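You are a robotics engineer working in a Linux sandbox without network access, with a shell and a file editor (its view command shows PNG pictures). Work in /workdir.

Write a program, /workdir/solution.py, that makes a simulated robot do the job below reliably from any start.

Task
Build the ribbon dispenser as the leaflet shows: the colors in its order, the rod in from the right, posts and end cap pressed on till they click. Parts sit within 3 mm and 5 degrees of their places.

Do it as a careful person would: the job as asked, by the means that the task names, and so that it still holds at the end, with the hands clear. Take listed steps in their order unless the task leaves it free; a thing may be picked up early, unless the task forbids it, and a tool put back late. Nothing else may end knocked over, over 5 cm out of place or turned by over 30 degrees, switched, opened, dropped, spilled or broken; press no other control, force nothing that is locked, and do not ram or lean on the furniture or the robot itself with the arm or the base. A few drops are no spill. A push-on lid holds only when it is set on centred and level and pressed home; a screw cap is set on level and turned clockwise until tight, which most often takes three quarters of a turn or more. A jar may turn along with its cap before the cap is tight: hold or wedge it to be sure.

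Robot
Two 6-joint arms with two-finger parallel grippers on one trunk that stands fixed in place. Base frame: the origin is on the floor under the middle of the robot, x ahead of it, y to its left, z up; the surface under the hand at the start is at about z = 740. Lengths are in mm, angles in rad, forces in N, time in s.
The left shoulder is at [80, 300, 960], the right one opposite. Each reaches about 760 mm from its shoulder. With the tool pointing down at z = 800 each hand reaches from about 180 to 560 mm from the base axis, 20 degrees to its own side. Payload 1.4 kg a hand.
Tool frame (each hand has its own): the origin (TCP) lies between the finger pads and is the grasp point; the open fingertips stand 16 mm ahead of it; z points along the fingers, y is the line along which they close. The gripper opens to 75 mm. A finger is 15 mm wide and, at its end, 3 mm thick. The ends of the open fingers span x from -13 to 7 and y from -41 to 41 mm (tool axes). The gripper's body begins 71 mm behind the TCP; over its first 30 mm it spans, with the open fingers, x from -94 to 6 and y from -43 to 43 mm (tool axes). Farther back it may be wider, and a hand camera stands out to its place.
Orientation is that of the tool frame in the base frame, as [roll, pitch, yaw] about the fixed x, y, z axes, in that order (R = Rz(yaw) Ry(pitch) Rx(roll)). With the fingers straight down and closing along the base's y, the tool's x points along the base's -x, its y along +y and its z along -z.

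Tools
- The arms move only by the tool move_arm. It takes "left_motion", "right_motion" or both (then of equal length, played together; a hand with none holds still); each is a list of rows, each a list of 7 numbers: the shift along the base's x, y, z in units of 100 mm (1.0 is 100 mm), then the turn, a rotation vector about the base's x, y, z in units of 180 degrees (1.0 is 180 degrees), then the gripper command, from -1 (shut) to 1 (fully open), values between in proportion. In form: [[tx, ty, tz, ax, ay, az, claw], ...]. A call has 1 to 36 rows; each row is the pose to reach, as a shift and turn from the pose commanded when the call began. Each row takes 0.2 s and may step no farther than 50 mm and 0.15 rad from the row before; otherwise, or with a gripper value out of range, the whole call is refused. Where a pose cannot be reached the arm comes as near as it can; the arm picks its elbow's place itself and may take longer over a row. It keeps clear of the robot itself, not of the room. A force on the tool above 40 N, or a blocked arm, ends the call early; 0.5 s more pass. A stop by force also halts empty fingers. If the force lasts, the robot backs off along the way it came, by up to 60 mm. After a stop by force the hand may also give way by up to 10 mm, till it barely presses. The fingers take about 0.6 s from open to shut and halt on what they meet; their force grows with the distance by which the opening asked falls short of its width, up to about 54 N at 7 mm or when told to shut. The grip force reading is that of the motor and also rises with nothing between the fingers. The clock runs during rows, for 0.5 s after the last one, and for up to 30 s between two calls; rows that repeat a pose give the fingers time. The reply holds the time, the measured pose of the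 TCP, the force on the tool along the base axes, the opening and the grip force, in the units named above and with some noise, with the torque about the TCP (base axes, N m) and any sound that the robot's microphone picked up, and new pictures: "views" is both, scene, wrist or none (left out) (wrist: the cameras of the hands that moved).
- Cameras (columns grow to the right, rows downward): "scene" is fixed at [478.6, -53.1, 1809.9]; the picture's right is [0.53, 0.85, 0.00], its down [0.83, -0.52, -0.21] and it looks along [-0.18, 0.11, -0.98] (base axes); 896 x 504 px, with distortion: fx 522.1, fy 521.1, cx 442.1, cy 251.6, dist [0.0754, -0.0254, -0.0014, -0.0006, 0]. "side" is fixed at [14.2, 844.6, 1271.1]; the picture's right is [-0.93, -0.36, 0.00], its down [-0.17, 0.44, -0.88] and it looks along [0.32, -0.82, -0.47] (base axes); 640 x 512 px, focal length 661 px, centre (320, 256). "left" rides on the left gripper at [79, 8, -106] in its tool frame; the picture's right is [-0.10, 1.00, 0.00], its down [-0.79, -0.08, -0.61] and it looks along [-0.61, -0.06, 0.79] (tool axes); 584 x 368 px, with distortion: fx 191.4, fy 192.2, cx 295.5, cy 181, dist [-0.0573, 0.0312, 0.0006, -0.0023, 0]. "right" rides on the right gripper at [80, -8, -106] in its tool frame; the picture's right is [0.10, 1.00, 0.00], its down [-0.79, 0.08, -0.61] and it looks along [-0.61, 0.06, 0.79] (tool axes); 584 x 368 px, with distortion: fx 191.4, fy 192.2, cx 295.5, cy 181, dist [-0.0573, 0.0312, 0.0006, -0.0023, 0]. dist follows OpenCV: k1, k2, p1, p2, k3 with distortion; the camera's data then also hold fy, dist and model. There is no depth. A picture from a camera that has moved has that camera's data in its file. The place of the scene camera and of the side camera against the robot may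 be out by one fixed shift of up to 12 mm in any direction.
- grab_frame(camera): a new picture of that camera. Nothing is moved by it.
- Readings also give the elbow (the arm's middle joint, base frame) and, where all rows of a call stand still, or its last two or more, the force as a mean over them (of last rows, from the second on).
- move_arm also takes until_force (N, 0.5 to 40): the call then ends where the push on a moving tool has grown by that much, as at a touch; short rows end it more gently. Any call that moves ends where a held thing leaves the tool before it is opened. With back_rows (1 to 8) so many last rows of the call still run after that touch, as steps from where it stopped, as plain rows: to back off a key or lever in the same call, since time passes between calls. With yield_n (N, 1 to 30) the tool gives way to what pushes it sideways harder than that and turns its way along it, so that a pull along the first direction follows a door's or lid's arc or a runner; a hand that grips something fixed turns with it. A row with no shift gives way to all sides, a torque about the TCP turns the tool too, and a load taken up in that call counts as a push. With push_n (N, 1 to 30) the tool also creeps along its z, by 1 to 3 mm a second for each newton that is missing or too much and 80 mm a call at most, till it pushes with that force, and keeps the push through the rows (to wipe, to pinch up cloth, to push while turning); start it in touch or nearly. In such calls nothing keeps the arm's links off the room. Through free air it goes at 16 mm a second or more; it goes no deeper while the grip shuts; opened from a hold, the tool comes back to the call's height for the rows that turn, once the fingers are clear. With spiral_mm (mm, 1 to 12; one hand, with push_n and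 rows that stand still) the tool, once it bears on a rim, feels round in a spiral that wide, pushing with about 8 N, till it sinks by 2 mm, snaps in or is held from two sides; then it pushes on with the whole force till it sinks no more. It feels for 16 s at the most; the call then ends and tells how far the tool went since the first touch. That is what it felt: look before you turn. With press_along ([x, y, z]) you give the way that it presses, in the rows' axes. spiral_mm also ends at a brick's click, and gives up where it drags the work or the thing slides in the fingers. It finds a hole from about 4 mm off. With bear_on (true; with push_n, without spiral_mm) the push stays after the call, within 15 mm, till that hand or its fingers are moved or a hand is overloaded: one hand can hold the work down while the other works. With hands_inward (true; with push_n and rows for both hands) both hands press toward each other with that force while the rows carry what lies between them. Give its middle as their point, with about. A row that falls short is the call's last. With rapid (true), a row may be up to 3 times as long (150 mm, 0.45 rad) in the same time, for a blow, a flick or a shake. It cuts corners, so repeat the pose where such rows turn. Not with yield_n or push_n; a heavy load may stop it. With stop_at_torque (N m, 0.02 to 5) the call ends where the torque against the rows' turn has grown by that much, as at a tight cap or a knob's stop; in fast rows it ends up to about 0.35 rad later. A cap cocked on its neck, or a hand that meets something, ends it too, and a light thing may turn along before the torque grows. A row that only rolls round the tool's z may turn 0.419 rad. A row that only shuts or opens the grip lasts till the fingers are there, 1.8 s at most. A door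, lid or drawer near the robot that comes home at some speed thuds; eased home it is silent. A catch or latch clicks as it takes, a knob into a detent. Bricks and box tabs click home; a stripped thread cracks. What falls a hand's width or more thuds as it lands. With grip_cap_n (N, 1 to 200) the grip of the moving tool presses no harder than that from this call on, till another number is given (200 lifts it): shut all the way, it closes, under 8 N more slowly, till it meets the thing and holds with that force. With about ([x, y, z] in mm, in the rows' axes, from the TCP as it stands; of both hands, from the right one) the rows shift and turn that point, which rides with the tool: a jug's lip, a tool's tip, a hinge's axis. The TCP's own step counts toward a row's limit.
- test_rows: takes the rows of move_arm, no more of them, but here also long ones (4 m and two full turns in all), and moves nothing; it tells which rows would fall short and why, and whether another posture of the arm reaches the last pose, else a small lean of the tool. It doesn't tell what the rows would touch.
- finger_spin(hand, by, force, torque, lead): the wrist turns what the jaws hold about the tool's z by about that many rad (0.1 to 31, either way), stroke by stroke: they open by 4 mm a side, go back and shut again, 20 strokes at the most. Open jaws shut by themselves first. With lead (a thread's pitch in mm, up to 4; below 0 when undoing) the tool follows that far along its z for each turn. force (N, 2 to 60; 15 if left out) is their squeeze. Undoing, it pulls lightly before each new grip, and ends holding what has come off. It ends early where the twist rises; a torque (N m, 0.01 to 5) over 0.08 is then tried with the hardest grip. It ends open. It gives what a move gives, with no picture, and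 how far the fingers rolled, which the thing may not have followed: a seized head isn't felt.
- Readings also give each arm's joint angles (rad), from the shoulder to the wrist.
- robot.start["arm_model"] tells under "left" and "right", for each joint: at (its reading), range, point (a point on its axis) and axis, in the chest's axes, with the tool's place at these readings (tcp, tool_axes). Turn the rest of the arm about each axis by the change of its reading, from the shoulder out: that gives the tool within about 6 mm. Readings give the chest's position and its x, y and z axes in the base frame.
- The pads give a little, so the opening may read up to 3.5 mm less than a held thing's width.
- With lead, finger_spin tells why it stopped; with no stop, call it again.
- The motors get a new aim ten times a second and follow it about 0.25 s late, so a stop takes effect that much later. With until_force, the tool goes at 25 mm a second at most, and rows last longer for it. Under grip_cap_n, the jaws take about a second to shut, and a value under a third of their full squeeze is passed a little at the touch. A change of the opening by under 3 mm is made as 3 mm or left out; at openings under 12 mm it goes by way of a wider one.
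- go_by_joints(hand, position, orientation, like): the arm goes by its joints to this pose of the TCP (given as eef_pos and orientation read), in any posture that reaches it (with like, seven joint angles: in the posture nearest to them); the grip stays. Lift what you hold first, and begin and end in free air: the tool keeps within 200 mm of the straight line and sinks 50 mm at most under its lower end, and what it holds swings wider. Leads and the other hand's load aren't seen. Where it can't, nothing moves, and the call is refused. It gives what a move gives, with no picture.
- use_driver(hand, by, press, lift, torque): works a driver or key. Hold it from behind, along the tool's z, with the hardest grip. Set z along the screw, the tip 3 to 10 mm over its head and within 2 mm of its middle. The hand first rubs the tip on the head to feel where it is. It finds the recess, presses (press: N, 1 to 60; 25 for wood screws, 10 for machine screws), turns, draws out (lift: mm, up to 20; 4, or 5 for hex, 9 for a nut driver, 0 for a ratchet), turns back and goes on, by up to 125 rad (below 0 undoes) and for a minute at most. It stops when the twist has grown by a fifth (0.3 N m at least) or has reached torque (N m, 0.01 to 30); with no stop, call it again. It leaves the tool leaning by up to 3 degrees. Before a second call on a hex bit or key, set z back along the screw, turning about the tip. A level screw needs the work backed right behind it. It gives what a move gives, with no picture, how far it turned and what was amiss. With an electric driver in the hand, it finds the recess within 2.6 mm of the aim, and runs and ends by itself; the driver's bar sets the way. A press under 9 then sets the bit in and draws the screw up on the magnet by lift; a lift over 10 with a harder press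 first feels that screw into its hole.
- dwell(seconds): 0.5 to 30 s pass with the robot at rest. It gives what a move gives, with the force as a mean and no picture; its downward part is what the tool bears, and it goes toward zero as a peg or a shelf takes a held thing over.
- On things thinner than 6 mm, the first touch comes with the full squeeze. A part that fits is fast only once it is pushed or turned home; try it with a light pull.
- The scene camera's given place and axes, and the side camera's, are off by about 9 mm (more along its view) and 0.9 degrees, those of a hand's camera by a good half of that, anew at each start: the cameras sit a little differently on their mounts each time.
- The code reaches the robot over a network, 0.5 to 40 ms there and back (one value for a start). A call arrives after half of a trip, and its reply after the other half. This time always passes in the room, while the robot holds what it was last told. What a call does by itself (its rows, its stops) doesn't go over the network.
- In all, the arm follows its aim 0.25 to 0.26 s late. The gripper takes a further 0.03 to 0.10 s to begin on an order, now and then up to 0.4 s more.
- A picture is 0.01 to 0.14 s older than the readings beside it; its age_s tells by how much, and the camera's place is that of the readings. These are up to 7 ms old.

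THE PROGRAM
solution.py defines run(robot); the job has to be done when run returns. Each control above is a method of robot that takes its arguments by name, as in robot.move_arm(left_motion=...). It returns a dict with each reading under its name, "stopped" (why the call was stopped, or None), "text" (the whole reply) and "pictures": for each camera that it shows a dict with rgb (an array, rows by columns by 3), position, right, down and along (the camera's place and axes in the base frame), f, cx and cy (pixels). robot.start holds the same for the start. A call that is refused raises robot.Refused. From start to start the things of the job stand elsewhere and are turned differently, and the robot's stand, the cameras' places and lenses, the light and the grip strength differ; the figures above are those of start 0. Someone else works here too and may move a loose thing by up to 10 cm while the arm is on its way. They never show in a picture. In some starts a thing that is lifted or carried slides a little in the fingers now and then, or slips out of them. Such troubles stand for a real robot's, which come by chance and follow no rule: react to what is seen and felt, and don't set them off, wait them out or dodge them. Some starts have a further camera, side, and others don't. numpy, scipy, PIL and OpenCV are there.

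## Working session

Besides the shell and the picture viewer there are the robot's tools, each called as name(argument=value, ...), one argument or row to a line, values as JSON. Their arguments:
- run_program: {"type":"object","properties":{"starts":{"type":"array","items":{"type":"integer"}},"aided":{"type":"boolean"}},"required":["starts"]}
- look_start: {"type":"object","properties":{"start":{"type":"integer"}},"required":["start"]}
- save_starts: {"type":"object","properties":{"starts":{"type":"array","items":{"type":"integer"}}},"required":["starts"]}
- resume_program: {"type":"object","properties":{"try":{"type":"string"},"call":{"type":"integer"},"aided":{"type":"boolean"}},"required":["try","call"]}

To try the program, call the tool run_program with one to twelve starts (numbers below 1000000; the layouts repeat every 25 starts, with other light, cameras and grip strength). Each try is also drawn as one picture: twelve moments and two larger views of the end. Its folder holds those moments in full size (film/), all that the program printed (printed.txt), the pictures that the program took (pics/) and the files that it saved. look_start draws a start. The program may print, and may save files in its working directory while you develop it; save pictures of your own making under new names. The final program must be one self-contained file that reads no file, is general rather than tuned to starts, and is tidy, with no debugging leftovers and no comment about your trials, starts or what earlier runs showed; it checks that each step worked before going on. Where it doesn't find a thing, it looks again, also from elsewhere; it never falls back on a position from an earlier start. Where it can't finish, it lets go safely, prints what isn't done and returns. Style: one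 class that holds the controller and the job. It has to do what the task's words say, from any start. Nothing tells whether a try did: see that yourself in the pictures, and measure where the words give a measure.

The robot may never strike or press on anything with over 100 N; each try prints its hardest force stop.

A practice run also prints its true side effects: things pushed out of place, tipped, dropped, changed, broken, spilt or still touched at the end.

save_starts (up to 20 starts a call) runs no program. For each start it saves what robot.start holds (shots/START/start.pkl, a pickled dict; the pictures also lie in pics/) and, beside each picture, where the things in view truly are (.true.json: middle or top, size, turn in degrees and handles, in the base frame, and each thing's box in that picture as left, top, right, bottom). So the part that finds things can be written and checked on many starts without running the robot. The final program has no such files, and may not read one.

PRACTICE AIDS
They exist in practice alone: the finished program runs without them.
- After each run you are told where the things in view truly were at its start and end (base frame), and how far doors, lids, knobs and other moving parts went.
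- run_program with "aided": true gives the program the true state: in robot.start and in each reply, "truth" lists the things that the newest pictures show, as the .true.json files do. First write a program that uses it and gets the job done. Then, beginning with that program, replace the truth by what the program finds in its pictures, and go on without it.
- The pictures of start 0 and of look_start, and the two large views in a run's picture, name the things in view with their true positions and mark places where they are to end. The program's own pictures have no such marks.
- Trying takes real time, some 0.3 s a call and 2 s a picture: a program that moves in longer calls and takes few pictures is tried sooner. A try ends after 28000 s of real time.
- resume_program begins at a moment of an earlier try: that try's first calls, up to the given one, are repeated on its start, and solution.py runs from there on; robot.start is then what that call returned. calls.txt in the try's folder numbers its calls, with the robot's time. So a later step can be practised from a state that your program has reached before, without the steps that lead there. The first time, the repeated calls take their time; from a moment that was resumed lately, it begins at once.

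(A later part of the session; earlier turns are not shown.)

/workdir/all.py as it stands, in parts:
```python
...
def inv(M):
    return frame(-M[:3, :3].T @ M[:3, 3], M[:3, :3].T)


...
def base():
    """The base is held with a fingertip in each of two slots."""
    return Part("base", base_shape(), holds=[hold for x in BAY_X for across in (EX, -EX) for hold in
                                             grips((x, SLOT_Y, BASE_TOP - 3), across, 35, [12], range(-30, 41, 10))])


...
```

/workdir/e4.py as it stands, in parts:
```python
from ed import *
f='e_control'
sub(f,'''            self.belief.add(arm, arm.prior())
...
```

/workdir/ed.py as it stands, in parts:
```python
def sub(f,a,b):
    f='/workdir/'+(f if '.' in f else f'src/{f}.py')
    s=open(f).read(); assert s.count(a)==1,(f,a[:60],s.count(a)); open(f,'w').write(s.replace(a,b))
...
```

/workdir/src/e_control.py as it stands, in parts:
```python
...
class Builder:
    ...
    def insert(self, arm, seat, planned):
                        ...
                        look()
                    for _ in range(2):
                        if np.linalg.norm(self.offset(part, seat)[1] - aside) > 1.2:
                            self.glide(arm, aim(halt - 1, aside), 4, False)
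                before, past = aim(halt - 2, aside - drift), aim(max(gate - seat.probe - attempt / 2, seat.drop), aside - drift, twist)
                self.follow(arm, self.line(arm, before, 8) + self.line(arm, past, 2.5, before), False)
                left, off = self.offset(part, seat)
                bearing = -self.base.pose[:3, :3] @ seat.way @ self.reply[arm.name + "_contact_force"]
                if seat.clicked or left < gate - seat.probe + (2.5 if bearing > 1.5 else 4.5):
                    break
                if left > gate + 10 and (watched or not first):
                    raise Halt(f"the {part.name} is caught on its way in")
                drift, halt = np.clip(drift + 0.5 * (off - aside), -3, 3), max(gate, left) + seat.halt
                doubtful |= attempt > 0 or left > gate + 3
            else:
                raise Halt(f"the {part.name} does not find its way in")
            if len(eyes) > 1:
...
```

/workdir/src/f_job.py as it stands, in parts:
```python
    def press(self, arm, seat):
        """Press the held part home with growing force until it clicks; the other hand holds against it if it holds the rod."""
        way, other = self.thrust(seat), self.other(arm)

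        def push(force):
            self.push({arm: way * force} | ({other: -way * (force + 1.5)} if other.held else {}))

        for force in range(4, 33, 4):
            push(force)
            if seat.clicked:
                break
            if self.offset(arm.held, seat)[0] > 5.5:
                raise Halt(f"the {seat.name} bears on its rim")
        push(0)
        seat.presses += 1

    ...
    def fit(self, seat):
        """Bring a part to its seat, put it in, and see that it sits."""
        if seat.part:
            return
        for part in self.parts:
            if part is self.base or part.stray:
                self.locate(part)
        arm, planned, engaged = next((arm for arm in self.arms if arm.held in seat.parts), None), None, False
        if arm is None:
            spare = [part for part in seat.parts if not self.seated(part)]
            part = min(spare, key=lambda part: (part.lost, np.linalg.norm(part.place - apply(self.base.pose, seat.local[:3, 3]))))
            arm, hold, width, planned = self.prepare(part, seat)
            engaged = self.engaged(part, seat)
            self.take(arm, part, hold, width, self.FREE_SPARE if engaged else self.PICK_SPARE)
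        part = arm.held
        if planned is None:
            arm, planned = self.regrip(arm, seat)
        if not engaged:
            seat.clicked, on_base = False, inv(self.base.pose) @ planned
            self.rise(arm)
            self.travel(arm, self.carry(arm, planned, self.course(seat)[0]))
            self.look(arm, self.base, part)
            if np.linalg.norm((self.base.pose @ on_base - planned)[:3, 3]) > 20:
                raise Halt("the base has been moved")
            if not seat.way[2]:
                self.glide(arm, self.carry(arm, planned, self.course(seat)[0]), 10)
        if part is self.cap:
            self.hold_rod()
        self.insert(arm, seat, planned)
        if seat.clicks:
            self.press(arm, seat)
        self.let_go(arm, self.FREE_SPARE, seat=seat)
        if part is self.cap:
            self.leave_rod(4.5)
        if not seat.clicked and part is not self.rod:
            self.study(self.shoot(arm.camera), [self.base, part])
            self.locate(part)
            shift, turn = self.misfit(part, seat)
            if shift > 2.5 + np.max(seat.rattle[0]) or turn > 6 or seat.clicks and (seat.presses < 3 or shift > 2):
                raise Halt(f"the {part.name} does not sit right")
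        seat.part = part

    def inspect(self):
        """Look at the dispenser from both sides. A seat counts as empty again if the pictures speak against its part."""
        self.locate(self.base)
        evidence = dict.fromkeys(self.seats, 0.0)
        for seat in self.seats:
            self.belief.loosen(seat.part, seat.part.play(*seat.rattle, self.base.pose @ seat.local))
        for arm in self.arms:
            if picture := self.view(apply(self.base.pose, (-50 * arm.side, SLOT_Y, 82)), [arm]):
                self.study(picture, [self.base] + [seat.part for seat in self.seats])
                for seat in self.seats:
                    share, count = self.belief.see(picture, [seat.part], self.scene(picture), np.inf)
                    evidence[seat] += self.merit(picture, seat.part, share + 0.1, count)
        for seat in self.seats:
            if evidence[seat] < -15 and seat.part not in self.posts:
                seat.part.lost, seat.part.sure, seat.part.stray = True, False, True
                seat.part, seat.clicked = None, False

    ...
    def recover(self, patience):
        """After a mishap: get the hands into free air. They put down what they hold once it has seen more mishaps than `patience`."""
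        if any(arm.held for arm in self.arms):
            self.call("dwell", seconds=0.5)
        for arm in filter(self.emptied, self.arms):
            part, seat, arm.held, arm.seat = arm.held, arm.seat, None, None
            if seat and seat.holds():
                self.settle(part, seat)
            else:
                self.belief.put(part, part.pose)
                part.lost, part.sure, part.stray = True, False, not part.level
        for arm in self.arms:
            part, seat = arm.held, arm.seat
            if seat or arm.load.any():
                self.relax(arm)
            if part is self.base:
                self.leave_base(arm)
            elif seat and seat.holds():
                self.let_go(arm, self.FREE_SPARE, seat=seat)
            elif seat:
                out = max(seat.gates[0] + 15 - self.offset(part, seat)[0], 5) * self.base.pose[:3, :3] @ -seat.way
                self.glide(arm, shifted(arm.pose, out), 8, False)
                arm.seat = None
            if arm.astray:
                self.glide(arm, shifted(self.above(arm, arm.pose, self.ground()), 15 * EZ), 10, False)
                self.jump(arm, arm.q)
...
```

```bash
cd /workdir && cat src/c_wparts.py; cat t65.py; cat final.sh mk.sh ev.sh ev2.sh; cat head.txt tail.txt
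```

```text
# ---------------------------------------------------------------- the parts

def turned(axis, degrees):
    return frame(R=rot(axis * degrees * DEG))


def grips(point, across, width, depths, angles=range(0, 360, 10), demerit=0.0, way=-EZ):
    """Ways to hold a part between pads that close along `across`: the tool's frame, the width held and a demerit.

    `point` lies that deep between the fingers, which come along `way` and turn about `across` by the angles.
    """
    down = frame(point, np.c_[np.cross(across, way), across, way])
    return [(down @ turned(EY, angle) @ frame((0, 0, -depth)), width, demerit + 0.25 * k)
            for k, depth in enumerate(depths) for angle in angles]


class Part(Body):
    """A loose thing: how it can lie, which turns leave it looking the same, and how it can be held.

    Let go at up to `rock` degrees from a stance, it falls into that stance.
    One that is `stray` has fallen and may lie anyhow, such as in one of its `leans`. The turns in `mimics` change its look but little.
    """

    def __init__(self, name, solids, stances=(np.eye(4),), axis=None, flips=(), holds=(), rock=0, glare=0.0, leans=(), mimics=()):
        super().__init__(name, solids)
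        self.axis, self.glare, self.lost, self.sure, self.stray = axis, glare, True, False, False
        self.doubted, self.refuted, self.mimics = np.zeros(3), [], mimics
        self.level = len(stances) == 1 and axis is None
        points = np.concatenate([np.linspace(*edge, 2 + int(np.linalg.norm(edge[1] - edge[0]) / 8)) for s in solids for edge in s.ends])
        self.points = points[np.unique(np.round(points / 3), axis=0, return_index=True)[1]]
        self.plate = np.ptp(points[:, 0]) < 0.2 * np.ptp(points[:, 1:], axis=0).min()
        self.stances, self.leans = ([self.grounded(M) for M in frames] for frames in (stances, leans))
        self.steady = [M for M in self.stances if (size := np.ptp(apply(M, points), axis=0))[2] < 3 * size.min()]
        self.flips = [np.eye(4)] + [turned(flip, 180) for flip in flips]
        spins = [np.eye(4)] if axis is None else [turned(axis, angle) for angle in range(0, 360, 10)]
        self.turns = np.array([flip @ spin for flip in self.flips for spin in spins])
        self.grips, self.widths, self.demerits = (np.array([hold[k] for hold in holds]) for k in range(3))
        if holds:
            apart = np.arccos(np.clip(self.grips[:, :3, 2] @ self.grips[:, :3, 2].T, -1, 1)) / DEG
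            alike = (self.demerits[:, None] == self.demerits) & (apart < rock + 1)
            self.askew = np.where(alike, 0.6 * (apart / 10) ** 2, np.inf)

    def grounded(self, M):
        """A frame, shifted up or down until the part's lowest point is at height zero."""
        return shifted(M, -EZ * min(apply(M, solid.points)[:, 2].min() for solid in self.solids))

    def bearings(self, stance):
        """The turns about the vertical that make a difference to a stance."""
        up = stance[2, :3]
        if self.axis is not None and abs(up @ self.axis) > 0.99:
            return np.zeros(1)
        return np.arange(0, 180 if any(up @ flip[:3, :3] @ up > 0.99 for flip in self.flips[1:]) else 360, 30) * DEG

    def nearest(self, goal, M):
        """Of the frames in which the part looks as in `goal`, the one that is nearest to M."""
        options = [goal @ flip for flip in self.flips]
        if self.axis is not None:
            options = [frame(G[:3, 3], turn_onto(M[:3, :3] @ self.axis, G[:3, :3] @ self.axis) @ M[:3, :3]) for G in options]
        return max(options, key=lambda G: np.sum(G[:3, :3] * M[:3, :3]))

    def play(self, shift, turn, pivot=None):
        """The motions of so many mm and degrees in the frame `pivot`, or in the room's axes; a round part has no roll."""
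        motions = adjoint(inv(self.pose) @ (frame(self.place) if pivot is None else pivot)) * sigma(shift, turn)
        if self.axis is not None:
            motions[3:] -= np.outer(self.axis, self.axis @ motions[3:])
        return motions


UPRIGHT, SLANTS = np.eye(4), range(-60, 61, 10)


def base():
    """The base is held with a fingertip in each of two slots."""
    return Part("base", base_shape(), holds=[hold for x in BAY_X for across in (EX, -EX) for hold in
                                             grips((x, SLOT_Y, BASE_TOP - 3), across, 35, [12], range(-30, 41, 10))])


def divider():
    holds = grips((0, 0, 11), EX, 6, [10], SLANTS) + grips((0, 0, 6), EY, 70, [11, 13.5, 14.8], demerit=2)
    for side in (-1, 1):
        holds += grips((0, 18 * side, 11), EX, 6, [10], range(-30, 31, 15), 1.5)
        holds += grips((0, 0, 0), side * EZ, 62, [11, 13.5, 14.8], SLANTS, 2.1, EX)
        for offset in (-19, 19):
            holds += grips((0, offset, 0), side * EZ, 62, [13.5, 14.8], range(-45, 46, 15), 2.7, EX)
        holds += grips((0, 0, -18), EY, 70, [13.5, 14.8], range(-45, 46, 15), 2.8, side * EX)
    for way in (EY, -EY, EZ, -EZ):
        holds += grips(way * (10 - np.array(DIVIDER_HALF)), EX, 6, [10], SLANTS, 3, way)
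    spins = [turned(EX, spin) for spin in range(0, 360, 90)]
    leans = [turned(EY, slope) @ spin for slope in (25, 60) for spin in spins]
    return Part("divider", divider_shape(), [UPRIGHT, turned(EY, 90)], None, [EZ], holds, leans=leans, mimics=spins[1:])


def spool(colour):
    return Part(colour + " spool", spool_shape(colour), [UPRIGHT, turned(EY, 90)], EX, [EZ],
                grips((0, 0, 21), EX, 30, [10.5], SLANTS) + grips((0, 0, 0), EY, 56, [7, 11], demerit=2)
                + grips((0, 0, 26), EX, 30, [14], range(-30, 31, 10), 12), 10, leans=[turned(EY, 25), turned(EY, 60)])


def rod():
    return Part("rod", rod_shape(), [turned(EY, -2.4)], EX, (), [hold for across in (EY, -EY) for hold in grips(
        (99, 0, 0), across, 22, [9, 11, 12.5], SLANTS) + grips((25, 0, 0), across, 6, [10, 12], SLANTS, 1)], glare=0.75)


def cap():
    return Part("end cap", cap_shape(), [UPRIGHT, turned(EY, 90), turned(EY, -90)], EX, (),
                grips((0, 0, 0), EY, 22, [8, 10, 11.5, 13]) + grips((0, 0, 0), EX, 22, [10], [0], 2) + grips((0, 0, 0), -EX, 22, [10], [0], 2),
                20, 0.5, mimics=[turned(EY, 180)])


def post():
    holds = grips((0, 0, -5), EY, 16, [8, 10, 12])
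    for side in (-1, 1):
        for z, demerit in ((-11, 1.2), (1, 1.3)):
            holds += grips((0, 0, z), EY, 16, [11.5], range(-40, 41, 10), demerit, side * EX)
        holds += grips((0, 0, 0), side * EZ, 30, [9, 11], [0], 2, EX)
    return Part("post", post_shape(), [UPRIGHT, turned(EY, 90)], EZ, (), holds, 20, 0.3, mimics=[turned(EY, 180)])


def bar():
    holds = grips((0, 0, 0), EY, 18, [8, 11, 13], SLANTS) + grips((30, 0, 0), EY, 18, [11, 13], SLANTS, 1.5)
    return Part("bar", bar_shape(), [UPRIGHT, turned(EX, 90)], None, [EX, EY, EZ], holds + grips((0, 0, 0), EZ, 9, [11], SLANTS, 2.1, EY))


class Seat:
    """Where a part belongs, in the base's axes, and by how many mm and degrees it can `rattle` there.

    It goes in along `way`, `lift` mm higher than it rests, and enters a hole at each of the `gates`, so many mm from home.
    It is let go `drop` mm from home, or pressed on if it `clicks`.
    """

    def __init__(self, name, parts, place, rattle, way, gates, lift=0.0, drop=0.0, clicks=False, arms=("left", "right")):
        self.name, self.parts, self.local, self.rattle, self.way, self.gates = name, parts, frame(place), rattle, way, gates
        self.lift, self.drop, self.clicks, self.arms = lift, drop, clicks, arms
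        self.search, self.halt, self.probe = (0.75, 4, 9 if clicks else 7) if way[2] else (1.3, 7, 7 if clicks else 11)
        self.part, self.clicked, self.presses = None, False, 0

    def holds(self):
        return bool(self.part or self.clicked)

    def before(self, left, aside=0, twist=0):
        """The part's frame on its way in, `left` mm from home."""
        return shifted(self.local @ frame(R=rot(twist * self.way)), aside + self.lift * EZ - left * self.way)
from off import *
import re
def mis(x,part,seat):
    H=x.base.pose@seat.local;G=part.nearest(H,part.pose);Rb=x.base.pose[:3,:3]
    return np.r_[Rb.T@(part.place-H[:3,3]),Rb.T@rotvec(part.pose[:3,:3]@G[:3,:3].T)/DEG].round(1)
for n in (80,81,82,83):
    x,p,f,t=snap('042_start64',n);a=mis(x,x.rod,x.seat_of(x.rod));x.study(p,f);print(n,a,mis(x,x.rod,x.seat_of(x.rod)))
for f in sorted(glob.glob('runs/03[5-8]_*/log.txt')+glob.glob('runs/042_*/log.txt')):
    t=open(f).read();run=f.split('/')[1]
    m=re.search(r'insert left end cap <(\S+) (\S+) (\d+)\|.*?v(\d+) l.*?press left end cap\n\s+(\[.*?\n)',t,re.S)
    if not m or not os.path.exists(f'runs/{run}/snap{int(m[4]):03d}.pkl'): continue
    x,p,fo,_=snap(run,int(m[4]));r=mis(x,x.rod,x.seat_of(x.rod))
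    d=min(x.dividers,key=lambda d:apply(inv(x.base.pose),d.place)[0]);was=d.local.copy()
    x.study(p,fo);s0=x.belief.see(p,[d],x.scene(p),np.inf)
    x.belief.loosen(d,x.slack(d));s=x.belief.see(p,[d],x.scene(p))
    print(run,'rod',r[[0,1,2,4,5]],'div',(d.local-was)[:3,3].round(1),'%.2f %.2f'%(s0[0],s[0]),'short %.1f'%(eval(m[5])[0][1][1]-int(m[2])))
#!/bin/sh
cat head.txt src/*.py tail.txt > ${1:-solution.py} && python3 -c "import ast;ast.parse(open('${1:-solution.py}').read())"
#!/bin/sh
cat src/*.py xlib.py $1 > solution.py && python3 -c "import ast;ast.parse(open('solution.py').read())"
#!/bin/sh
# ev.sh NNN : troubles of each start of a run
for d in runs/$1_start*; do echo "== $d $(grep -h '^END' $d/log.txt) adj:$(grep -c ' centre ' $d/log.txt) pin:$(grep -c ' pinpoint ' $d/log.txt) cal:$(grep -c ' calibrate' $d/log.txt) sets:$(grep -c ' set_down ' $d/log.txt)"; grep -h "HALT\|FAILED\|CRASH\|INJECT\|GAVE\|   !" $d/log.txt | grep -v "heard: snap\|heard: click" | cut -c1-130 | awk '!s[$0]++' | head -${2:-8}; done
#!/bin/sh
# ev2.sh NNN : per start, what was dropped and the halts that followed
for d in runs/$1_start*; do echo "== $d $(grep -h '^END' $d/log.txt)"; awk '/ take /{w=$5" "$6} /INJECTED/{print "DROP",w,$3,$4,$5,$6} /^HALT/&&!/injected/{print} /GAVE|CRASH| sweep | hand_over | calibrate/{sub(/^[0-9]+ [0-9]+s /,"");print}' $d/log.txt | sed 's/ <[^ ]* / /' | cut -c1-90 | uniq -c | awk '!s[$0]++' | head -${2:-16}; done
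"""Builds the ribbon dispenser that the leaflet shows.

The steps: turn the base to face the robot; stand five dividers in its slots; lay the spools between them in the leaflet's
order of colours; slide the rod in from the right; press the end cap on from the left; press on both posts; lay the bar over them.

The arms are soft and their readings are some millimetres and degrees off. So shapes of the parts are fitted to the edges in
each picture, and one filter keeps track of the parts, the cameras and the arms' faults. Each step is checked by sight, by the
fingers' opening, by feel or by the click, and is done again if it has failed. `Builder` holds the controller and the job.

Lengths are in mm, forces in N and angles in rad, unless a name or a note says degrees. A frame is a 4 x 4 matrix.
"""


def run(robot):
    Builder(robot).run()
```

```bash
cd /workdir && cat ed.py && python3 - <<'E'
from ed import *
sub('c_wparts','''        self.part, self.clicked, self.presses = None, False, 0

    def holds(self):
        return bool(self.part or self.clicked)
''','''        self.part, self.presses = None, 0
''')
sub('e_control','if seat.clicked or left','if seat.part or left')
sub('f_job','''            if seat.clicked:
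''','''            if seat.part:
''')
sub('f_job','seat.clicked, on_base = False, inv(self.base.pose) @ planned','on_base = inv(self.base.pose) @ planned')
sub('f_job','if not seat.clicked and part','if not seat.part and part')
sub('f_job','seat.part, seat.clicked = None, False','seat.part = None')
sub('f_job','''            if seat and seat.holds():
''','''            if seat and seat.part:
''')
sub('f_job','elif seat and seat.holds():','elif seat and seat.part:')
E
grep -n "clicked\|holds()" src/*.py xlib.py x7.py off.py; cat xlib.py; cat off.py
```

```text
def sub(f,a,b):
    f='/workdir/'+(f if '.' in f else f'src/{f}.py')
    s=open(f).read(); assert s.count(a)==1,(f,a[:60],s.count(a)); open(f,'w').write(s.replace(a,b))
def between(f,a,b,new):
    f='/workdir/'+(f if '.' in f else f'src/{f}.py')
    s=open(f).read(); assert s.count(a)==1,(f,a,s.count(a)); i=s.index(a); j=s.index(b,i+1) if b else len(s); open(f,'w').write(s[:i]+new+s[j:])


import pickle,time,traceback,os,glob,sys,builtins
np.set_printoptions(precision=1,suppress=True,linewidth=170)
LOG=open('log.txt','w')
def say(*a): print(*a,file=LOG,flush=True)
def d6(d): return np.r_[d[:3],d[3:]/DEG]
def overlay(pic,E,k=2):
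    im=cv2.resize(pic.rgb[...,::-1].astype(np.uint8),None,fx=k,fy=k,interpolation=cv2.INTER_CUBIC)
    o,s=E.match(np.zeros(len(E.pixel)),1.0)
    for p,ss in zip(E.pixel,s):
        q=(p+.5)*k-.5
        cv2.circle(im,tuple(np.round(q*16).astype(int)),14,(0,255,0) if ss>.5 else (0,200,255) if ss>.15 else (0,0,255),-1,cv2.LINE_AA,4)
    return im
class Spy:
    def __init__(s,r): s.r=r;s.start=r.start;s.n=0;s.note(r.start.get('truth') or []);s.Refused=r.Refused
    def note(s,T):
        old=s.__dict__.setdefault('seen',{});s.latest={}
        for t in T:
            c=np.array(t['centre']);L=old.setdefault(t['name'],[])
            if not any(np.abs(c-p).max()<1.5 for p in L):
                if s.n>12 and 'divider' not in t['name']: say('        truth',t['name'],c.astype(int).tolist(),t.get('yaw'),t.get('tilt'))
                L.append(c)
    def __getattr__(s,name):
        def call(**k):
            r=s.last=getattr(s.r,name)(**k);s.n+=1
            if r.get('truth'): s.note(r['truth'])
            odd=[l for l in r['text'].split('\n') if name!='grab_frame' and not l.startswith(('stops so far','left_','right_','time_s','chest','left joints','right joints','truth')) and l.strip()]
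            if odd: say('   !',s.n,' | '.join(odd)[:300])
            return r
        return call
def nm(o):
    if isinstance(o,(Body,Seat)): return o.name
    if isinstance(o,np.ndarray) and o.shape==(4,4):
        return '<%d %d %d|yaw %d lean %d side %d>'%(*o[:3,3],np.arctan2(-o[0,1],o[1,1])/DEG,np.arctan2(-o[2,0],-o[2,2])/DEG,np.arcsin(np.clip(o[2,1],-1,1))/DEG)
    if isinstance(o,(float,np.floating)): return '%.1f'%o
    if isinstance(o,(tuple,list)): return '('+' '.join(map(nm,o[:6]))+')'
    if isinstance(o,np.ndarray) and o.size>6 or isinstance(o,(Picture,dict)): return '.'
    return str(o)
SC=[]
def spy_see(f):
    def g(self,picture,bodies,scene,*a,**k):
        r=f(self,picture,bodies,scene,*a,**k)
        if r[1]>=FEW_EDGES and 'limit' not in k: SC.append(f'{bodies[0].name[:4]}{r[0]*10:.0f}')
        return r
    return g
Belief.see=spy_see(Belief.see)
def light(s):
    idx={id(b):i for i,b in enumerate(s.belief.bodies)}
    return dict(cov=s.belief.cov.astype(np.float64),bodies=[(b.name,b.state,idx.get(id(b.parent)),b.local,{k:(v.copy() if isinstance(v,np.ndarray) else v) for k,v in vars(b).items() if k in('lost','sure','stray','faults','slack','q','width','opening')}) for b in s.belief.bodies],
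      held=[a.held and s.parts.index(a.held) for a in s.arms],parts=[idx[id(p)] for p in s.parts],order=s.order,edge=s.edge,wall=s.wall,seated=[t.part and s.parts.index(t.part) for t in s.seats])
class X(Builder):
    shots=0
    def shoot(s,camera):
        s.shots+=1;p=super().shoot(camera);r=s.robot.last;d=dict(r['pictures'][camera.name]);d['rgb']=cv2.imencode('.png',np.asarray(d['rgb']))[1];p.number=s.shots
        pickle.dump((light(s),camera.name,d,r.get('truth'),dict(s.robot.latest)),open(f'snap{s.shots:03d}.pkl','wb'));return p
    def dump(s,picture):
        sc=s.scene(picture);E=Edges(picture,[b for b in sc if b.state is not None and b not in s.arms and b is not s.leaflet]+[picture.hands[1]],sc)
        if not len(E.pixel): return
        E.search(3)
        cv2.imwrite(f'v{picture.number:03d}.jpg',overlay(picture,E))
    def study(s,picture,focus=()):
        SC.clear();r=super().study(picture,focus);s.dump(picture)
        pickle.dump([s.parts.index(p) for p in focus],open(f'snap{picture.number:03d}.pkl','ab'))
        say(f'    v{s.shots} {picture.camera.name[0]} [{",".join(p.name[:4] for p in focus)}]',' '.join(SC),'MISSED '+r[0].name if r else '');return r
    def suppose(s,*a):
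        r=super().suppose(*a);s.merits.append(round(r));return r
    merits=[]
    def find(s,pictures,part,*a):
        t=time.process_time();r=super().find(pictures,part,*a);[s.dump(p) for p in pictures]
        say(f'    v{s.shots} find{len(pictures)}',part.name,r,part.place,'z',part.pose[:3,2].round(2).tolist(),'x',part.pose[:3,0].round(2).tolist(),'%.1fs'%(time.process_time()-t),sorted(set(s.merits))[::-1][:3],[round(v) for v in a if v<1e4]);s.merits.clear();return r
    def offset(s,part,seat):
        r=super().offset(part,seat)
        if part.parent in s.arms and sys._getframe(1).f_code.co_name=='insert' and getattr(s,'lastoff',0)!=r[0]: s.lastoff=r[0];say('      off %.1f'%r[0],r[1],'F',np.array(s.reply[part.parent.name+'_contact_force']))
        return r
    def misfit(s,part,seat):
        if sys._getframe(1).f_code.co_name=='engaged': return super().misfit(part,seat)
        H=s.base.pose@seat.local;G=part.nearest(H,part.pose);Rb=s.base.pose[:3,:3]
        say('    misfit',seat.name,Rb.T@(part.place-H[:3,3]),Rb.T@rotvec(part.pose[:3,:3]@G[:3,:3].T)/DEG,'doubt',d6(s.belief.doubt(part,s.base)))
        return super().misfit(part,seat)
    def grip(s,arm,o):
        super().grip(arm,o)
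        if o==31: say('    centre',arm.width,arm.place,s.reply[arm.name+'_contact_force'])
        if o==0: say('    shut',arm.width,s.reply[arm.name+'_grip_force'])
    def play(s,aims,**k):
        super().play(aims,**k)
        if sys._getframe(1).f_code.co_name in('push','drag'): say('      ',[(a.name[0],a.place.round(1).tolist(),s.reply[a.name+'_contact_force'],s.reply[a.name+'_torque']) for a in aims])
    def attempt(s,step,*a,**k):
        r=s.robot;s.robot=None;pic=s.__dict__.pop('pic',None)
        pickle.dump((s.__dict__|{'reply':None},r.n),open(f'state{r.n:04d}.pkl','wb'));s.robot=r
        return super().attempt(step,*a,**k)
def traced(name):
    f=getattr(X,name)
    def g(s,*a,**k):
        t=time.process_time()
        if name not in('plan','misfit','site','vantage','meeting'): say(f'{s.robot.n} {s.reply["time_s"]:.0f}s {name}',*map(nm,a))
        try: r=f(s,*a,**k)
        except (ValueError,cv2.error) as e:
            say('CRASH',name,traceback.format_exc()[-500:]);raise
        except Halt as e:
            if name=='build': say('FAILED',e)
            if name in('fit','place_base','recover','prepare','inspect','centre','push_rod_home'): say('HALT',e)
            raise
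        if name in('plan','misfit','site','vantage','meeting'): say(f'  {name} ->',nm(r),'%.1fs'%(time.process_time()-t))
        return r
    setattr(X,name,g)
for n in 'survey sweep hand_over calibrate put_aside pinpoint fit inspect centre push_rod_home place_base prepare take set_down insert press park plan site vantage meeting'.split(): traced(n)
def refresh(x):
    for k,v in dict(shunned=[],credible=65.,confused=False).items(): x.__dict__.setdefault(k,v)
    for p in x.parts:
        f={'base':base,'divider':divider,'rod':rod,'end cap':cap,'post':post,'bar':bar,'spool board':lambda:Part('spool board',spool_board_shape()),'rod board':lambda:Part('rod board',rod_board_shape())}.get(p.name) or (lambda:spool(p.name.split()[0]))
        p.__dict__.update({k:v for k,v in vars(f()).items() if k not in('parent','local','state','lost','sure','stray','doubted','refuted') or k not in vars(p)})
    for b in x.belief.bodies+x.hands+[x.trunk,x.leaflet]: b.__dict__.setdefault('plate',False)
    x.trunk.solids,x.leaflet.solids=trunk_shape(),leaflet_shape()
    for a in x.arms:
        n=Arm(a.name,a.side);a.__dict__.update({k:v for k,v in vars(n).items() if k not in vars(a) or k=='solids'})
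        for f,g in zip(a.fingers,n.fingers): f.solids=g.solids
def run(robot):
    import types
    m=types.ModuleType(__name__);m.__dict__.update(globals());sys.modules[__name__]=m
    if robot.start['time_s']>0:
        x=X.__new__(X);src=open('/workdir/resume.txt').read().strip();d,n=pickle.load(open(src,'rb'));x.__dict__.update(d);x.robot=Spy(robot);x.robot.n=n;x.reply=robot.start
        say('resumed',src)
        refresh(x)
        old=[s.part for s in x.seats];x.lay_out()
        for s,p in zip(x.seats,old): s.part=p
    else: x=X(Spy(robot))
    try:
        if robot.start['time_s']>0: X.build=X.assemble
        traced('build');x.run()
    except Exception: say('CRASH',traceback.format_exc()[-1500:]);print(traceback.format_exc()[-150:])
    [s.part and x.misfit(s.part,s) for s in x.seats];say('END',sum(bool(s.part) for s in x.seats),x.shots,'pictures, cpu',round(time.process_time()),'odd',[round(a.oddness()) for a in x.arms],__import__('resource').getrusage(0).ru_maxrss//1024,'MB')
"""offline: load a state pickle with the current code"""
import sys,types,pickle,os,glob,time
code=''.join(open(f).read() for f in sorted(glob.glob('/workdir/src/*.py')))
m=types.ModuleType('<run_path>');exec(compile(code,'all.py','exec'),m.__dict__);sys.modules['<run_path>']=m
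open('/workdir/all.py','w').write(code)
globals().update({k:v for k,v in m.__dict__.items() if not k.startswith('__')})
np.set_printoptions(precision=2,suppress=True,linewidth=170)
def nm(o):
    return '<%d %d %d|yaw %d lean %d side %d>'%(*o[:3,3],np.arctan2(-o[0,1],o[1,1])/DEG,np.arctan2(-o[2,0],-o[2,2])/DEG,np.arcsin(np.clip(o[2,1],-1,1))/DEG)
_x=open('/workdir/xlib.py').read();exec(_x[_x.index('def refresh'):_x.index('def run(')])
def load(path):
    x=Builder.__new__(Builder);d,n=pickle.load(open(path,'rb'));x.__dict__.update(d)
    refresh(x)
    old=[s.part for s in x.seats];x.order and x.lay_out()
    for s,p in zip(x.seats,old): s.part=p
    return x
import json
def pic(path,camera=None,hands=()):
    d=json.load(open(path+'.json'));d['rgb']=cv2.imread(path+'.png')[...,::-1];return Picture(d,camera,hands)
def nominal_mount(run,arm):
    """camera pose in the read tool frame"""
    import glob
    d=pickle.load(open('/workdir/shots/%d/start.pkl'%int(run.split('start')[1]),'rb'))
    T=frame(d[arm.name+'_eef_pos'],Rotation.from_euler('xyz',d[arm.name+'_orientation']).as_matrix())
    return inv(T)@Picture(d['pictures'][arm.name]).pose
def pose_arm(x,run,arm,p):
    x.belief.moved(arm,joints(arm.side,p.pose@inv(nominal_mount(run,arm))))
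def d6(d): return np.r_[d[:3],d[3:]/DEG]
def overlay(x,pic,out,k=2,bodies=None):
    sc=x.scene(pic);E=Edges(pic,bodies or [b for b in sc if b.state is not None and b not in x.arms and b is not x.leaflet],sc);E.search(3)
    im=cv2.resize(pic.rgb[...,::-1].astype(np.uint8),None,fx=k,fy=k,interpolation=cv2.INTER_CUBIC)
    o,s=E.match(np.zeros(len(E.pixel)),1.0)
    for p,ss in zip(E.pixel,s):
        q=(p+.5)*k-.5
        cv2.circle(im,tuple(np.round(q*16).astype(int)),14,(0,255,0) if ss>.5 else (0,200,255) if ss>.15 else (0,0,255),-1,cv2.LINE_AA,4)
    cv2.imwrite(out,im)
class Fake:
    def __init__(s,n): s.start=pickle.load(open('/workdir/shots/%d/start.pkl'%n,'rb'))
def snap(run,n,x=None):
    """builder as it was just after picture n was taken; picture; focus; truth"""
    f=open(f'/workdir/runs/{run}/snap{n:03d}.pkl','rb');L,cam,d,truth,_=pickle.load(f)
    try: focus=pickle.load(f)
    except EOFError: focus=[]
    if x is None:
        r=Fake(int(run.split('start')[1])%25)
        if 'side' not in [b[0] for b in L['bodies']]: r.start['pictures'].pop('side',None)
        else: r.start['pictures'].setdefault('side',r.start['pictures']['scene'])
        x=Builder(r)
    B=x.belief
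    if len(L['bodies'])>len(B.bodies): B.put(x.leaflet,np.eye(4))
    B.cov=L['cov'].copy()
    for b,(name,state,par,local,v) in zip(B.bodies,L['bodies']):
        assert b.name==name,(b.name,name);b.parent=None if par is None else B.bodies[par];b.local=local;b.__dict__.update({k:(w.copy() if isinstance(w,np.ndarray) else w) for k,w in v.items()})
    for a,h in zip(x.arms,L['held']): a.held=None if h is None else x.parts[h];a.set_width(a.width)
    x.order,x.edge,x.wall=L['order'],L['edge'],L['wall']
    if L['seated']:
        x.lay_out()
        for s,k in zip(x.seats,L['seated']): s.part=None if k is None else x.parts[k]
    d=dict(d);d['rgb']=cv2.imdecode(d['rgb'],1);c=(x.cameras|{a.name:a.camera for a in x.arms})[cam]
    return x,Picture(d,c,x.hands),[x.parts[k] for k in focus],truth
```

```bash
cd /workdir && head -7 t65.py > t67.py && python3 t67.py && ./mk.sh && df -h /workdir | tail -1 && du -sh runs
```

```text
80 [-0.  0. -0.  0.  0.  0.] [ 0.  -0.1 -0.   0.  -0.   0. ]
81 [ 0.  -0.1 -0.  -0.  -0.   0. ] [ 0.  -0.1 -0.  -0.  -0.   0. ]
82 [ 1.  -8.8 -0.3  0.   0.4  4.7] [ 1.1 -8.7 -0.5  0.   0.3  4.5]
83 [-0.7 -5.   1.   0.   0.8  4.3] [-0.9 -4.4  1.1  0.   0.8  4.1]
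/dev/vda        252G   17G   65G  21% /
15G	runs
```

run_program(
  starts=[64,75,76,77,78,79,80,81],
)

```text
start 64: the program ran to its end; ended at 684 s after 370 calls; force stops 0; side effects: none; picture: runs/043_start64/film.png
truly, at the start (base frame, mm): dispenser base middle [331.0, 151.0, 758.0], turned -159.0 degrees; white divider middle [259.0, 568.0, 779.0], turned -82.0 degrees; white divider middle [265.0, 522.0, 779.0], turned -82.0 degrees; white divider middle [271.0, 477.0, 779.0], turned -82.0 degrees; white divider middle [277.0, 431.0, 779.0], turned -82.0 degrees; white divider middle [284.0, 386.0, 779.0], turned -82.0 degrees; pink ribbon spool middle [390.0, 461.0, 776.0], turned 8.0 degrees; green ribbon spool middle [399.0, 397.0, 776.0], turned 8.0 degrees; yellow ribbon spool middle [373.0, 587.0, 776.0], turned 8.0 degrees; purple ribbon spool middle [382.0, 524.0, 776.0], turned 8.0 degrees; spool rod middle [436.0, -111.0, 764.0], turned 180.0 degrees; dark guide bar middle [370.0, -109.0, 760.0], turned -90.0 degrees; rod end cap middle [294.0, -184.0, 759.0], turned 0.0 degrees; brass guide post middle [276.0, 0.0, 756.0], turned -153.0 degrees; brass guide post middle [323.0, -65.0, 756.0], turned -90.0 degrees; rod board middle [365.0, -109.0, 752.0], turned -90.0 degrees
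truly, at the end (base frame, mm): dispenser base middle [398.0, 158.0, 758.0], turned -92.0 degrees; white divider middle [415.0, 73.0, 785.0], turned -92.0 degrees; white divider middle [416.0, 115.0, 785.0], turned -92.0 degrees; white divider middle [418.0, 157.0, 785.0], turned -92.0 degrees; white divider middle [420.0, 197.0, 785.0], turned -92.0 degrees; white divider middle [421.0, 241.0, 785.0], turned -92.0 degrees; pink ribbon spool middle [420.0, 220.0, 794.0], turned -2.0 degrees; green ribbon spool middle [418.0, 177.0, 794.0], turned -2.0 degrees; yellow ribbon spool middle [418.0, 136.0, 794.0], turned 178.0 degrees; purple ribbon spool middle [415.0, 96.0, 794.0], turned -2.0 degrees; spool rod middle [418.0, 156.0, 794.0], turned 178.0 degrees; dark guide bar middle [350.0, 160.0, 791.0], turned -92.0 degrees; rod end cap middle [421.0, 257.0, 794.0], turned -2.0 degrees; brass guide post middle [354.0, 243.0, 781.0], turned -134.0 degrees; brass guide post middle [347.0, 76.0, 781.0], turned -111.0 degrees; spool board middle [326.0, 484.0, 750.0], turned -82.0 degrees
The dispenser is built.

start 75: the program ran to its end; ended at 979 s after 520 calls; force stops 0; side effects: none; picture: runs/043_start75/film.png
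truly, at the start (base frame, mm): dispenser base middle [324.0, 21.0, 758.0], turned -8.0 degrees; white divider middle [263.0, 416.0, 779.0], turned -79.0 degrees; white divider middle [272.0, 371.0, 779.0], turned -79.0 degrees; white divider middle [281.0, 326.0, 779.0], turned -79.0 degrees; white divider middle [290.0, 281.0, 779.0], turned -79.0 degrees; white divider middle [299.0, 236.0, 779.0], turned -79.0 degrees; pink ribbon spool middle [400.0, 318.0, 776.0], turned 11.0 degrees; green ribbon spool middle [413.0, 255.0, 776.0], turned 11.0 degrees; yellow ribbon spool middle [375.0, 443.0, 776.0], turned 11.0 degrees; purple ribbon spool middle [388.0, 380.0, 776.0], turned 11.0 degrees; spool rod middle [441.0, -265.0, 764.0], turned -174.0 degrees; dark guide bar middle [375.0, -270.0, 760.0], turned -84.0 degrees; rod end cap middle [307.0, -352.0, 759.0], turned 6.0 degrees; brass guide post middle [273.0, -201.0, 756.0], turned 145.0 degrees; brass guide post middle [306.0, -282.0, 756.0], turned -117.0 degrees; spool board middle [335.0, 337.0, 750.0], turned -79.0 degrees
truly, at the end (base frame, mm): dispenser base middle [392.0, 5.0, 758.0], turned -89.0 degrees; white divider middle [412.0, 6.0, 785.0], turned -89.0 degrees; white divider middle [412.0, -37.0, 785.0], turned -89.0 degrees; white divider middle [413.0, -79.0, 785.0], turned -89.0 degrees; white divider middle [411.0, 48.0, 785.0], turned -89.0 degrees; white divider middle [411.0, 89.0, 785.0], turned -89.0 degrees; pink ribbon spool middle [411.0, 68.0, 794.0], turned 0.0 degrees; green ribbon spool middle [412.0, 28.0, 794.0], turned 1.0 degrees; yellow ribbon spool middle [412.0, -14.0, 794.0], turned 1.0 degrees; purple ribbon spool middle [414.0, -56.0, 794.0], turned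 1.0 degrees; spool rod middle [411.0, 5.0, 794.0], turned -179.0 degrees; dark guide bar middle [344.0, 4.0, 791.0], turned 90.0 degrees; rod end cap middle [410.0, 106.0, 794.0], turned 1.0 degrees; brass guide post middle [343.0, 89.0, 781.0], turned -71.0 degrees; brass guide post middle [345.0, -79.0, 781.0], turned 69.0 degrees; rod board middle [369.0, -271.0, 752.0], turned -85.0 degrees
The dispenser is built.

start 76: the program ran to its end; ended at 846 s after 474 calls; force stops 0; side effects: none; picture: runs/043_start76/film.png
truly, at the start (base frame, mm): dispenser base middle [548.0, -12.0, 758.0], turned -163.0 degrees; white divider middle [446.0, 401.0, 779.0], turned -91.0 degrees; white divider middle [445.0, 355.0, 779.0], turned -91.0 degrees; white divider middle [444.0, 309.0, 779.0], turned -91.0 degrees; white divider middle [443.0, 263.0, 779.0], turned -91.0 degrees; white divider middle [443.0, 217.0, 779.0], turned -91.0 degrees; pink ribbon spool middle [560.0, 275.0, 776.0], turned -1.0 degrees; green ribbon spool middle [558.0, 211.0, 776.0], turned -1.0 degrees; yellow ribbon spool middle [562.0, 403.0, 776.0], turned -1.0 degrees; purple ribbon spool middle [561.0, 339.0, 776.0], turned -1.0 degrees; spool rod middle [626.0, -282.0, 764.0], turned -174.0 degrees; dark guide bar middle [561.0, -287.0, 760.0], turned -84.0 degrees; rod end cap middle [493.0, -370.0, 759.0], turned 6.0 degrees; brass guide post middle [446.0, -214.0, 756.0], turned -104.0 degrees; brass guide post middle [473.0, -289.0, 756.0], turned -121.0 degrees; rod board middle [556.0, -288.0, 752.0], turned -84.0 degrees
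truly, at the end (base frame, mm): dispenser base middle [471.0, 12.0, 758.0], turned -91.0 degrees; white divider middle [489.0, -73.0, 785.0], turned -91.0 degrees; white divider middle [490.0, -31.0, 785.0], turned -91.0 degrees; white divider middle [491.0, 11.0, 785.0], turned -91.0 degrees; white divider middle [491.0, 53.0, 785.0], turned -91.0 degrees; white divider middle [492.0, 94.0, 785.0], turned -91.0 degrees; pink ribbon spool middle [491.0, 74.0, 794.0], turned -1.0 degrees; green ribbon spool middle [492.0, 32.0, 794.0], turned 179.0 degrees; yellow ribbon spool middle [490.0, -9.0, 794.0], turned -2.0 degrees; purple ribbon spool middle [490.0, -52.0, 794.0], turned -1.0 degrees; spool rod middle [490.0, 11.0, 794.0], turned 179.0 degrees; dark guide bar middle [423.0, 13.0, 791.0], turned 89.0 degrees; rod end cap middle [492.0, 112.0, 794.0], turned 179.0 degrees; brass guide post middle [425.0, 97.0, 781.0], turned 115.0 degrees; brass guide post middle [421.0, -71.0, 781.0], turned 122.0 degrees; rod board middle [555.0, -288.0, 752.0], turned -84.0 degrees
The dispenser is built.

start 77: the program ran to its end; ended at 627 s after 350 calls; force stops 0; side effects: none; picture: runs/043_start77/film.png
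truly, at the start (base frame, mm): dispenser base middle [420.0, -26.0, 758.0], turned -28.0 degrees; white divider middle [353.0, 377.0, 779.0], turned -103.0 degrees; white divider middle [343.0, 332.0, 779.0], turned -103.0 degrees; white divider middle [332.0, 288.0, 779.0], turned -103.0 degrees; white divider middle [322.0, 243.0, 779.0], turned -103.0 degrees; white divider middle [312.0, 198.0, 779.0], turned -103.0 degrees; pink ribbon spool middle [438.0, 230.0, 776.0], turned -13.0 degrees; green ribbon spool middle [424.0, 168.0, 776.0], turned -13.0 degrees; yellow ribbon spool middle [467.0, 355.0, 776.0], turned -13.0 degrees; purple ribbon spool middle [453.0, 293.0, 776.0], turned -13.0 degrees; spool rod middle [515.0, -312.0, 764.0], turned 176.0 degrees; dark guide bar middle [450.0, -306.0, 760.0], turned -94.0 degrees; rod end cap middle [369.0, -375.0, 759.0], turned -5.0 degrees; brass guide post middle [381.0, -220.0, 763.0], turned 86.0 degrees; brass guide post middle [361.0, -285.0, 756.0], turned 5.0 degrees; spool board middle [386.0, 275.0, 750.0], turned -103.0 degrees
truly, at the end (base frame, mm): dispenser base middle [399.0, -5.0, 758.0], turned -85.0 degrees; white divider middle [426.0, -86.0, 785.0], turned -85.0 degrees; white divider middle [422.0, -45.0, 785.0], turned -85.0 degrees; white divider middle [419.0, -4.0, 785.0], turned -85.0 degrees; white divider middle [415.0, 39.0, 785.0], turned -85.0 degrees; white divider middle [411.0, 80.0, 785.0], turned -85.0 degrees; pink ribbon spool middle [413.0, 61.0, 794.0], turned 5.0 degrees; green ribbon spool middle [417.0, 19.0, 794.0], turned 5.0 degrees; yellow ribbon spool middle [420.0, -23.0, 794.0], turned 5.0 degrees; purple ribbon spool middle [425.0, -64.0, 794.0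], turned 5.0 degrees; spool rod middle [418.0, -2.0, 794.0], turned -174.0 degrees; dark guide bar middle [351.0, -10.0, 791.0], turned 95.0 degrees; rod end cap middle [408.0, 98.0, 794.0], turned 5.0 degrees; brass guide post middle [359.0, -93.0, 781.0], turned 121.0 degrees; brass guide post middle [344.0, 74.0, 781.0], turned -48.0 degrees; rod board middle [445.0, -306.0, 752.0], turned -94.0 degrees
The dispenser is built.

start 78: the program ran to its end; ended at 759 s after 428 calls; force stops 0; side effects: none; picture: runs/043_start78/film.png
truly, at the start (base frame, mm): dispenser base middle [348.0, -13.0, 758.0], turned -165.0 degrees; white divider middle [258.0, 431.0, 779.0], turned -89.0 degrees; white divider middle [259.0, 385.0, 779.0], turned -89.0 degrees; white divider middle [260.0, 339.0, 779.0], turned -89.0 degrees; white divider middle [261.0, 293.0, 779.0], turned -89.0 degrees; white divider middle [263.0, 247.0, 779.0], turned -89.0 degrees; pink ribbon spool middle [377.0, 310.0, 776.0], turned 1.0 degrees; green ribbon spool middle [379.0, 246.0, 776.0], turned 1.0 degrees; yellow ribbon spool middle [374.0, 438.0, 776.0], turned 1.0 degrees; purple ribbon spool middle [375.0, 374.0, 776.0], turned 1.0 degrees; spool rod middle [433.0, -279.0, 764.0], turned -179.0 degrees; dark guide bar middle [367.0, -279.0, 760.0], turned -89.0 degrees; rod end cap middle [293.0, -355.0, 759.0], turned 1.0 degrees; brass guide post middle [267.0, -227.0, 756.0], turned -12.0 degrees; brass guide post middle [289.0, -250.0, 756.0], turned 37.0 degrees; spool board middle [315.0, 340.0, 750.0], turned -89.0 degrees
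truly, at the end (base frame, mm): dispenser base middle [395.0, 8.0, 758.0], turned -90.0 degrees; white divider middle [415.0, -77.0, 785.0], turned -90.0 degrees; white divider middle [415.0, -35.0, 785.0], turned -90.0 degrees; white divider middle [415.0, 8.0, 785.0], turned -90.0 degrees; white divider middle [416.0, 50.0, 785.0], turned -90.0 degrees; white divider middle [416.0, 91.0, 785.0], turned -90.0 degrees; pink ribbon spool middle [415.0, 71.0, 794.0], turned 0.0 degrees; green ribbon spool middle [415.0, 28.0, 794.0], turned 0.0 degrees; yellow ribbon spool middle [415.0, -13.0, 794.0], turned -1.0 degrees; purple ribbon spool middle [415.0, -56.0, 794.0], turned -1.0 degrees; spool rod middle [415.0, 7.0, 794.0], turned 179.0 degrees; dark guide bar middle [347.0, 8.0, 791.0], turned -90.0 degrees; rod end cap middle [416.0, 108.0, 794.0], turned 0.0 degrees; brass guide post middle [347.0, 92.0, 781.0], turned -100.0 degrees; brass guide post middle [346.0, -76.0, 781.0], turned 88.0 degrees; rod board middle [362.0, -279.0, 752.0], turned -89.0 degrees
The dispenser is built.

start 79: the program ran to its end; ended at 810 s after 445 calls; force stops 0; side effects: none; picture: runs/043_start79/film.png
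truly, at the start (base frame, mm): dispenser base middle [495.0, 178.0, 758.0], turned 101.0 degrees; white divider middle [363.0, 549.0, 779.0], turned -87.0 degrees; white divider middle [365.0, 503.0, 779.0], turned -87.0 degrees; white divider middle [367.0, 457.0, 779.0], turned -87.0 degrees; white divider middle [370.0, 411.0, 779.0], turned -87.0 degrees; white divider middle [372.0, 365.0, 779.0], turned -87.0 degrees; pink ribbon spool middle [485.0, 431.0, 776.0], turned 3.0 degrees; green ribbon spool middle [488.0, 367.0, 776.0], turned 3.0 degrees; yellow ribbon spool middle [478.0, 559.0, 776.0], turned 3.0 degrees; purple ribbon spool middle [482.0, 495.0, 776.0], turned 3.0 degrees; spool rod middle [521.0, -125.0, 764.0], turned -161.0 degrees; dark guide bar middle [459.0, -145.0, 760.0], turned -71.0 degrees; rod end cap middle [412.0, -241.0, 759.0], turned 19.0 degrees; brass guide post middle [381.0, -80.0, 756.0], turned -52.0 degrees; brass guide post middle [387.0, -147.0, 756.0], turned 155.0 degrees; rod board middle [454.0, -147.0, 752.0], turned -71.0 degrees
truly, at the end (base frame, mm): dispenser base middle [375.0, 116.0, 758.0], turned -91.0 degrees; white divider middle [393.0, 31.0, 785.0], turned -91.0 degrees; white divider middle [394.0, 73.0, 785.0], turned -91.0 degrees; white divider middle [394.0, 116.0, 785.0], turned -91.0 degrees; white divider middle [395.0, 158.0, 785.0], turned -91.0 degrees; white divider middle [395.0, 198.0, 785.0], turned -91.0 degrees; pink ribbon spool middle [396.0, 178.0, 794.0], turned 179.0 degrees; green ribbon spool middle [395.0, 137.0, 794.0], turned 179.0 degrees; yellow ribbon spool middle [394.0, 95.0, 794.0], turned 180.0 degrees; purple ribbon spool middle [394.0, 53.0, 794.0],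 turned 179.0 degrees; spool rod middle [394.0, 115.0, 794.0], turned 179.0 degrees; dark guide bar middle [327.0, 117.0, 791.0], turned -91.0 degrees; rod end cap middle [395.0, 216.0, 794.0], turned -1.0 degrees; brass guide post middle [328.0, 200.0, 781.0], turned 23.0 degrees; brass guide post middle [325.0, 32.0, 781.0], turned -130.0 degrees; spool board middle [422.0, 459.0, 750.0], turned -87.0 degrees
The dispenser is built.

start 80: the program ran to its end; ended at 809 s after 456 calls; force stops 0; side effects: none; picture: runs/043_start80/film.png
truly, at the start (base frame, mm): dispenser base middle [448.0, 0.0, 758.0], turned 166.0 degrees; white divider middle [353.0, 403.0, 779.0], turned -77.0 degrees; white divider middle [363.0, 359.0, 779.0], turned -77.0 degrees; white divider middle [374.0, 314.0, 779.0], turned -77.0 degrees; white divider middle [384.0, 269.0, 779.0], turned -77.0 degrees; white divider middle [395.0, 224.0, 779.0], turned -77.0 degrees; pink ribbon spool middle [494.0, 309.0, 776.0], turned 13.0 degrees; green ribbon spool middle [509.0, 247.0, 776.0], turned 13.0 degrees; yellow ribbon spool middle [464.0, 434.0, 776.0], turned 13.0 degrees; purple ribbon spool middle [479.0, 372.0, 776.0], turned 13.0 degrees; spool rod middle [549.0, -281.0, 764.0], turned 169.0 degrees; dark guide bar middle [485.0, -268.0, 760.0], turned -101.0 degrees; rod end cap middle [396.0, -327.0, 759.0], turned -11.0 degrees; brass guide post middle [393.0, -186.0, 756.0], turned -45.0 degrees; brass guide post middle [441.0, -213.0, 756.0], turned 168.0 degrees; spool board middle [427.0, 326.0, 750.0], turned -77.0 degrees
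truly, at the end (base frame, mm): dispenser base middle [393.0, 22.0, 758.0], turned -94.0 degrees; white divider middle [406.0, -63.0, 785.0], turned -95.0 degrees; white divider middle [409.0, -22.0, 785.0], turned -95.0 degrees; white divider middle [413.0, 20.0, 785.0], turned -94.0 degrees; white divider middle [416.0, 62.0, 785.0], turned -94.0 degrees; white divider middle [419.0, 103.0, 785.0], turned -94.0 degrees; pink ribbon spool middle [419.0, 84.0, 794.0], turned 176.0 degrees; green ribbon spool middle [414.0, 42.0, 794.0], turned -4.0 degrees; yellow ribbon spool middle [411.0, 0.0, 794.0], turned -5.0 degrees; purple ribbon spool middle [408.0, -42.0, 794.0], turned -5.0 degrees; spool rod middle [412.0, 21.0, 794.0], turned -5.0 degrees; dark guide bar middle [346.0, 25.0, 791.0], turned -95.0 degrees; rod end cap middle [421.0, 121.0, 794.0], turned -5.0 degrees; brass guide post middle [352.0, 109.0, 781.0], turned -40.0 degrees; brass guide post middle [339.0, -58.0, 781.0], turned -30.0 degrees; rod board middle [480.0, -267.0, 752.0], turned -101.0 degrees
The dispenser is built.

start 81: the program ran to its end; ended at 799 s after 472 calls; force stops 0; side effects: none; picture: runs/043_start81/film.png
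truly, at the start (base frame, mm): dispenser base middle [361.0, 76.0, 758.0], turned 156.0 degrees; white divider middle [320.0, 447.0, 779.0], turned -85.0 degrees; white divider middle [323.0, 401.0, 779.0], turned -85.0 degrees; white divider middle [327.0, 355.0, 779.0], turned -85.0 degrees; white divider middle [331.0, 309.0, 779.0], turned -85.0 degrees; white divider middle [335.0, 264.0, 779.0], turned -85.0 degrees; pink ribbon spool middle [445.0, 333.0, 776.0], turned 5.0 degrees; green ribbon spool middle [451.0, 269.0, 776.0], turned 5.0 degrees; yellow ribbon spool middle [435.0, 460.0, 776.0], turned 5.0 degrees; purple ribbon spool middle [440.0, 397.0, 776.0], turned 5.0 degrees; spool rod middle [466.0, -189.0, 764.0], turned -173.0 degrees; dark guide bar middle [401.0, -196.0, 760.0], turned -83.0 degrees; rod end cap middle [335.0, -279.0, 759.0], turned 7.0 degrees; brass guide post middle [264.0, -160.0, 748.0], turned -178.0 degrees; brass guide post middle [342.0, -161.0, 756.0], turned 28.0 degrees; spool board middle [382.0, 360.0, 750.0], turned -85.0 degrees
truly, at the end (base frame, mm): dispenser base middle [389.0, 78.0, 758.0], turned -90.0 degrees; white divider middle [409.0, -6.0, 785.0], turned -90.0 degrees; white divider middle [408.0, 36.0, 785.0], turned -90.0 degrees; white divider middle [409.0, 79.0, 785.0], turned -90.0 degrees; white divider middle [409.0, 120.0, 785.0], turned -90.0 degrees; white divider middle [409.0, 161.0, 785.0], turned -90.0 degrees; pink ribbon spool middle [408.0, 140.0, 794.0], turned 0.0 degrees; green ribbon spool middle [409.0, 99.0, 794.0], turned 0.0 degrees; yellow ribbon spool middle [410.0, 58.0, 794.0], turned -180.0 degrees; purple ribbon spool middle [409.0, 17.0, 794.0], turned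 0.0 degrees; spool rod middle [408.0, 78.0, 794.0], turned 0.0 degrees; dark guide bar middle [341.0, 78.0, 791.0], turned -90.0 degrees; rod end cap middle [407.0, 179.0, 794.0], turned 0.0 degrees; brass guide post middle [341.0, -6.0, 781.0], turned 38.0 degrees; brass guide post middle [341.0, 162.0, 781.0], turned -67.0 degrees; spool board middle [382.0, 360.0, 750.0], turned -85.0 degrees
The dispenser is built.
```

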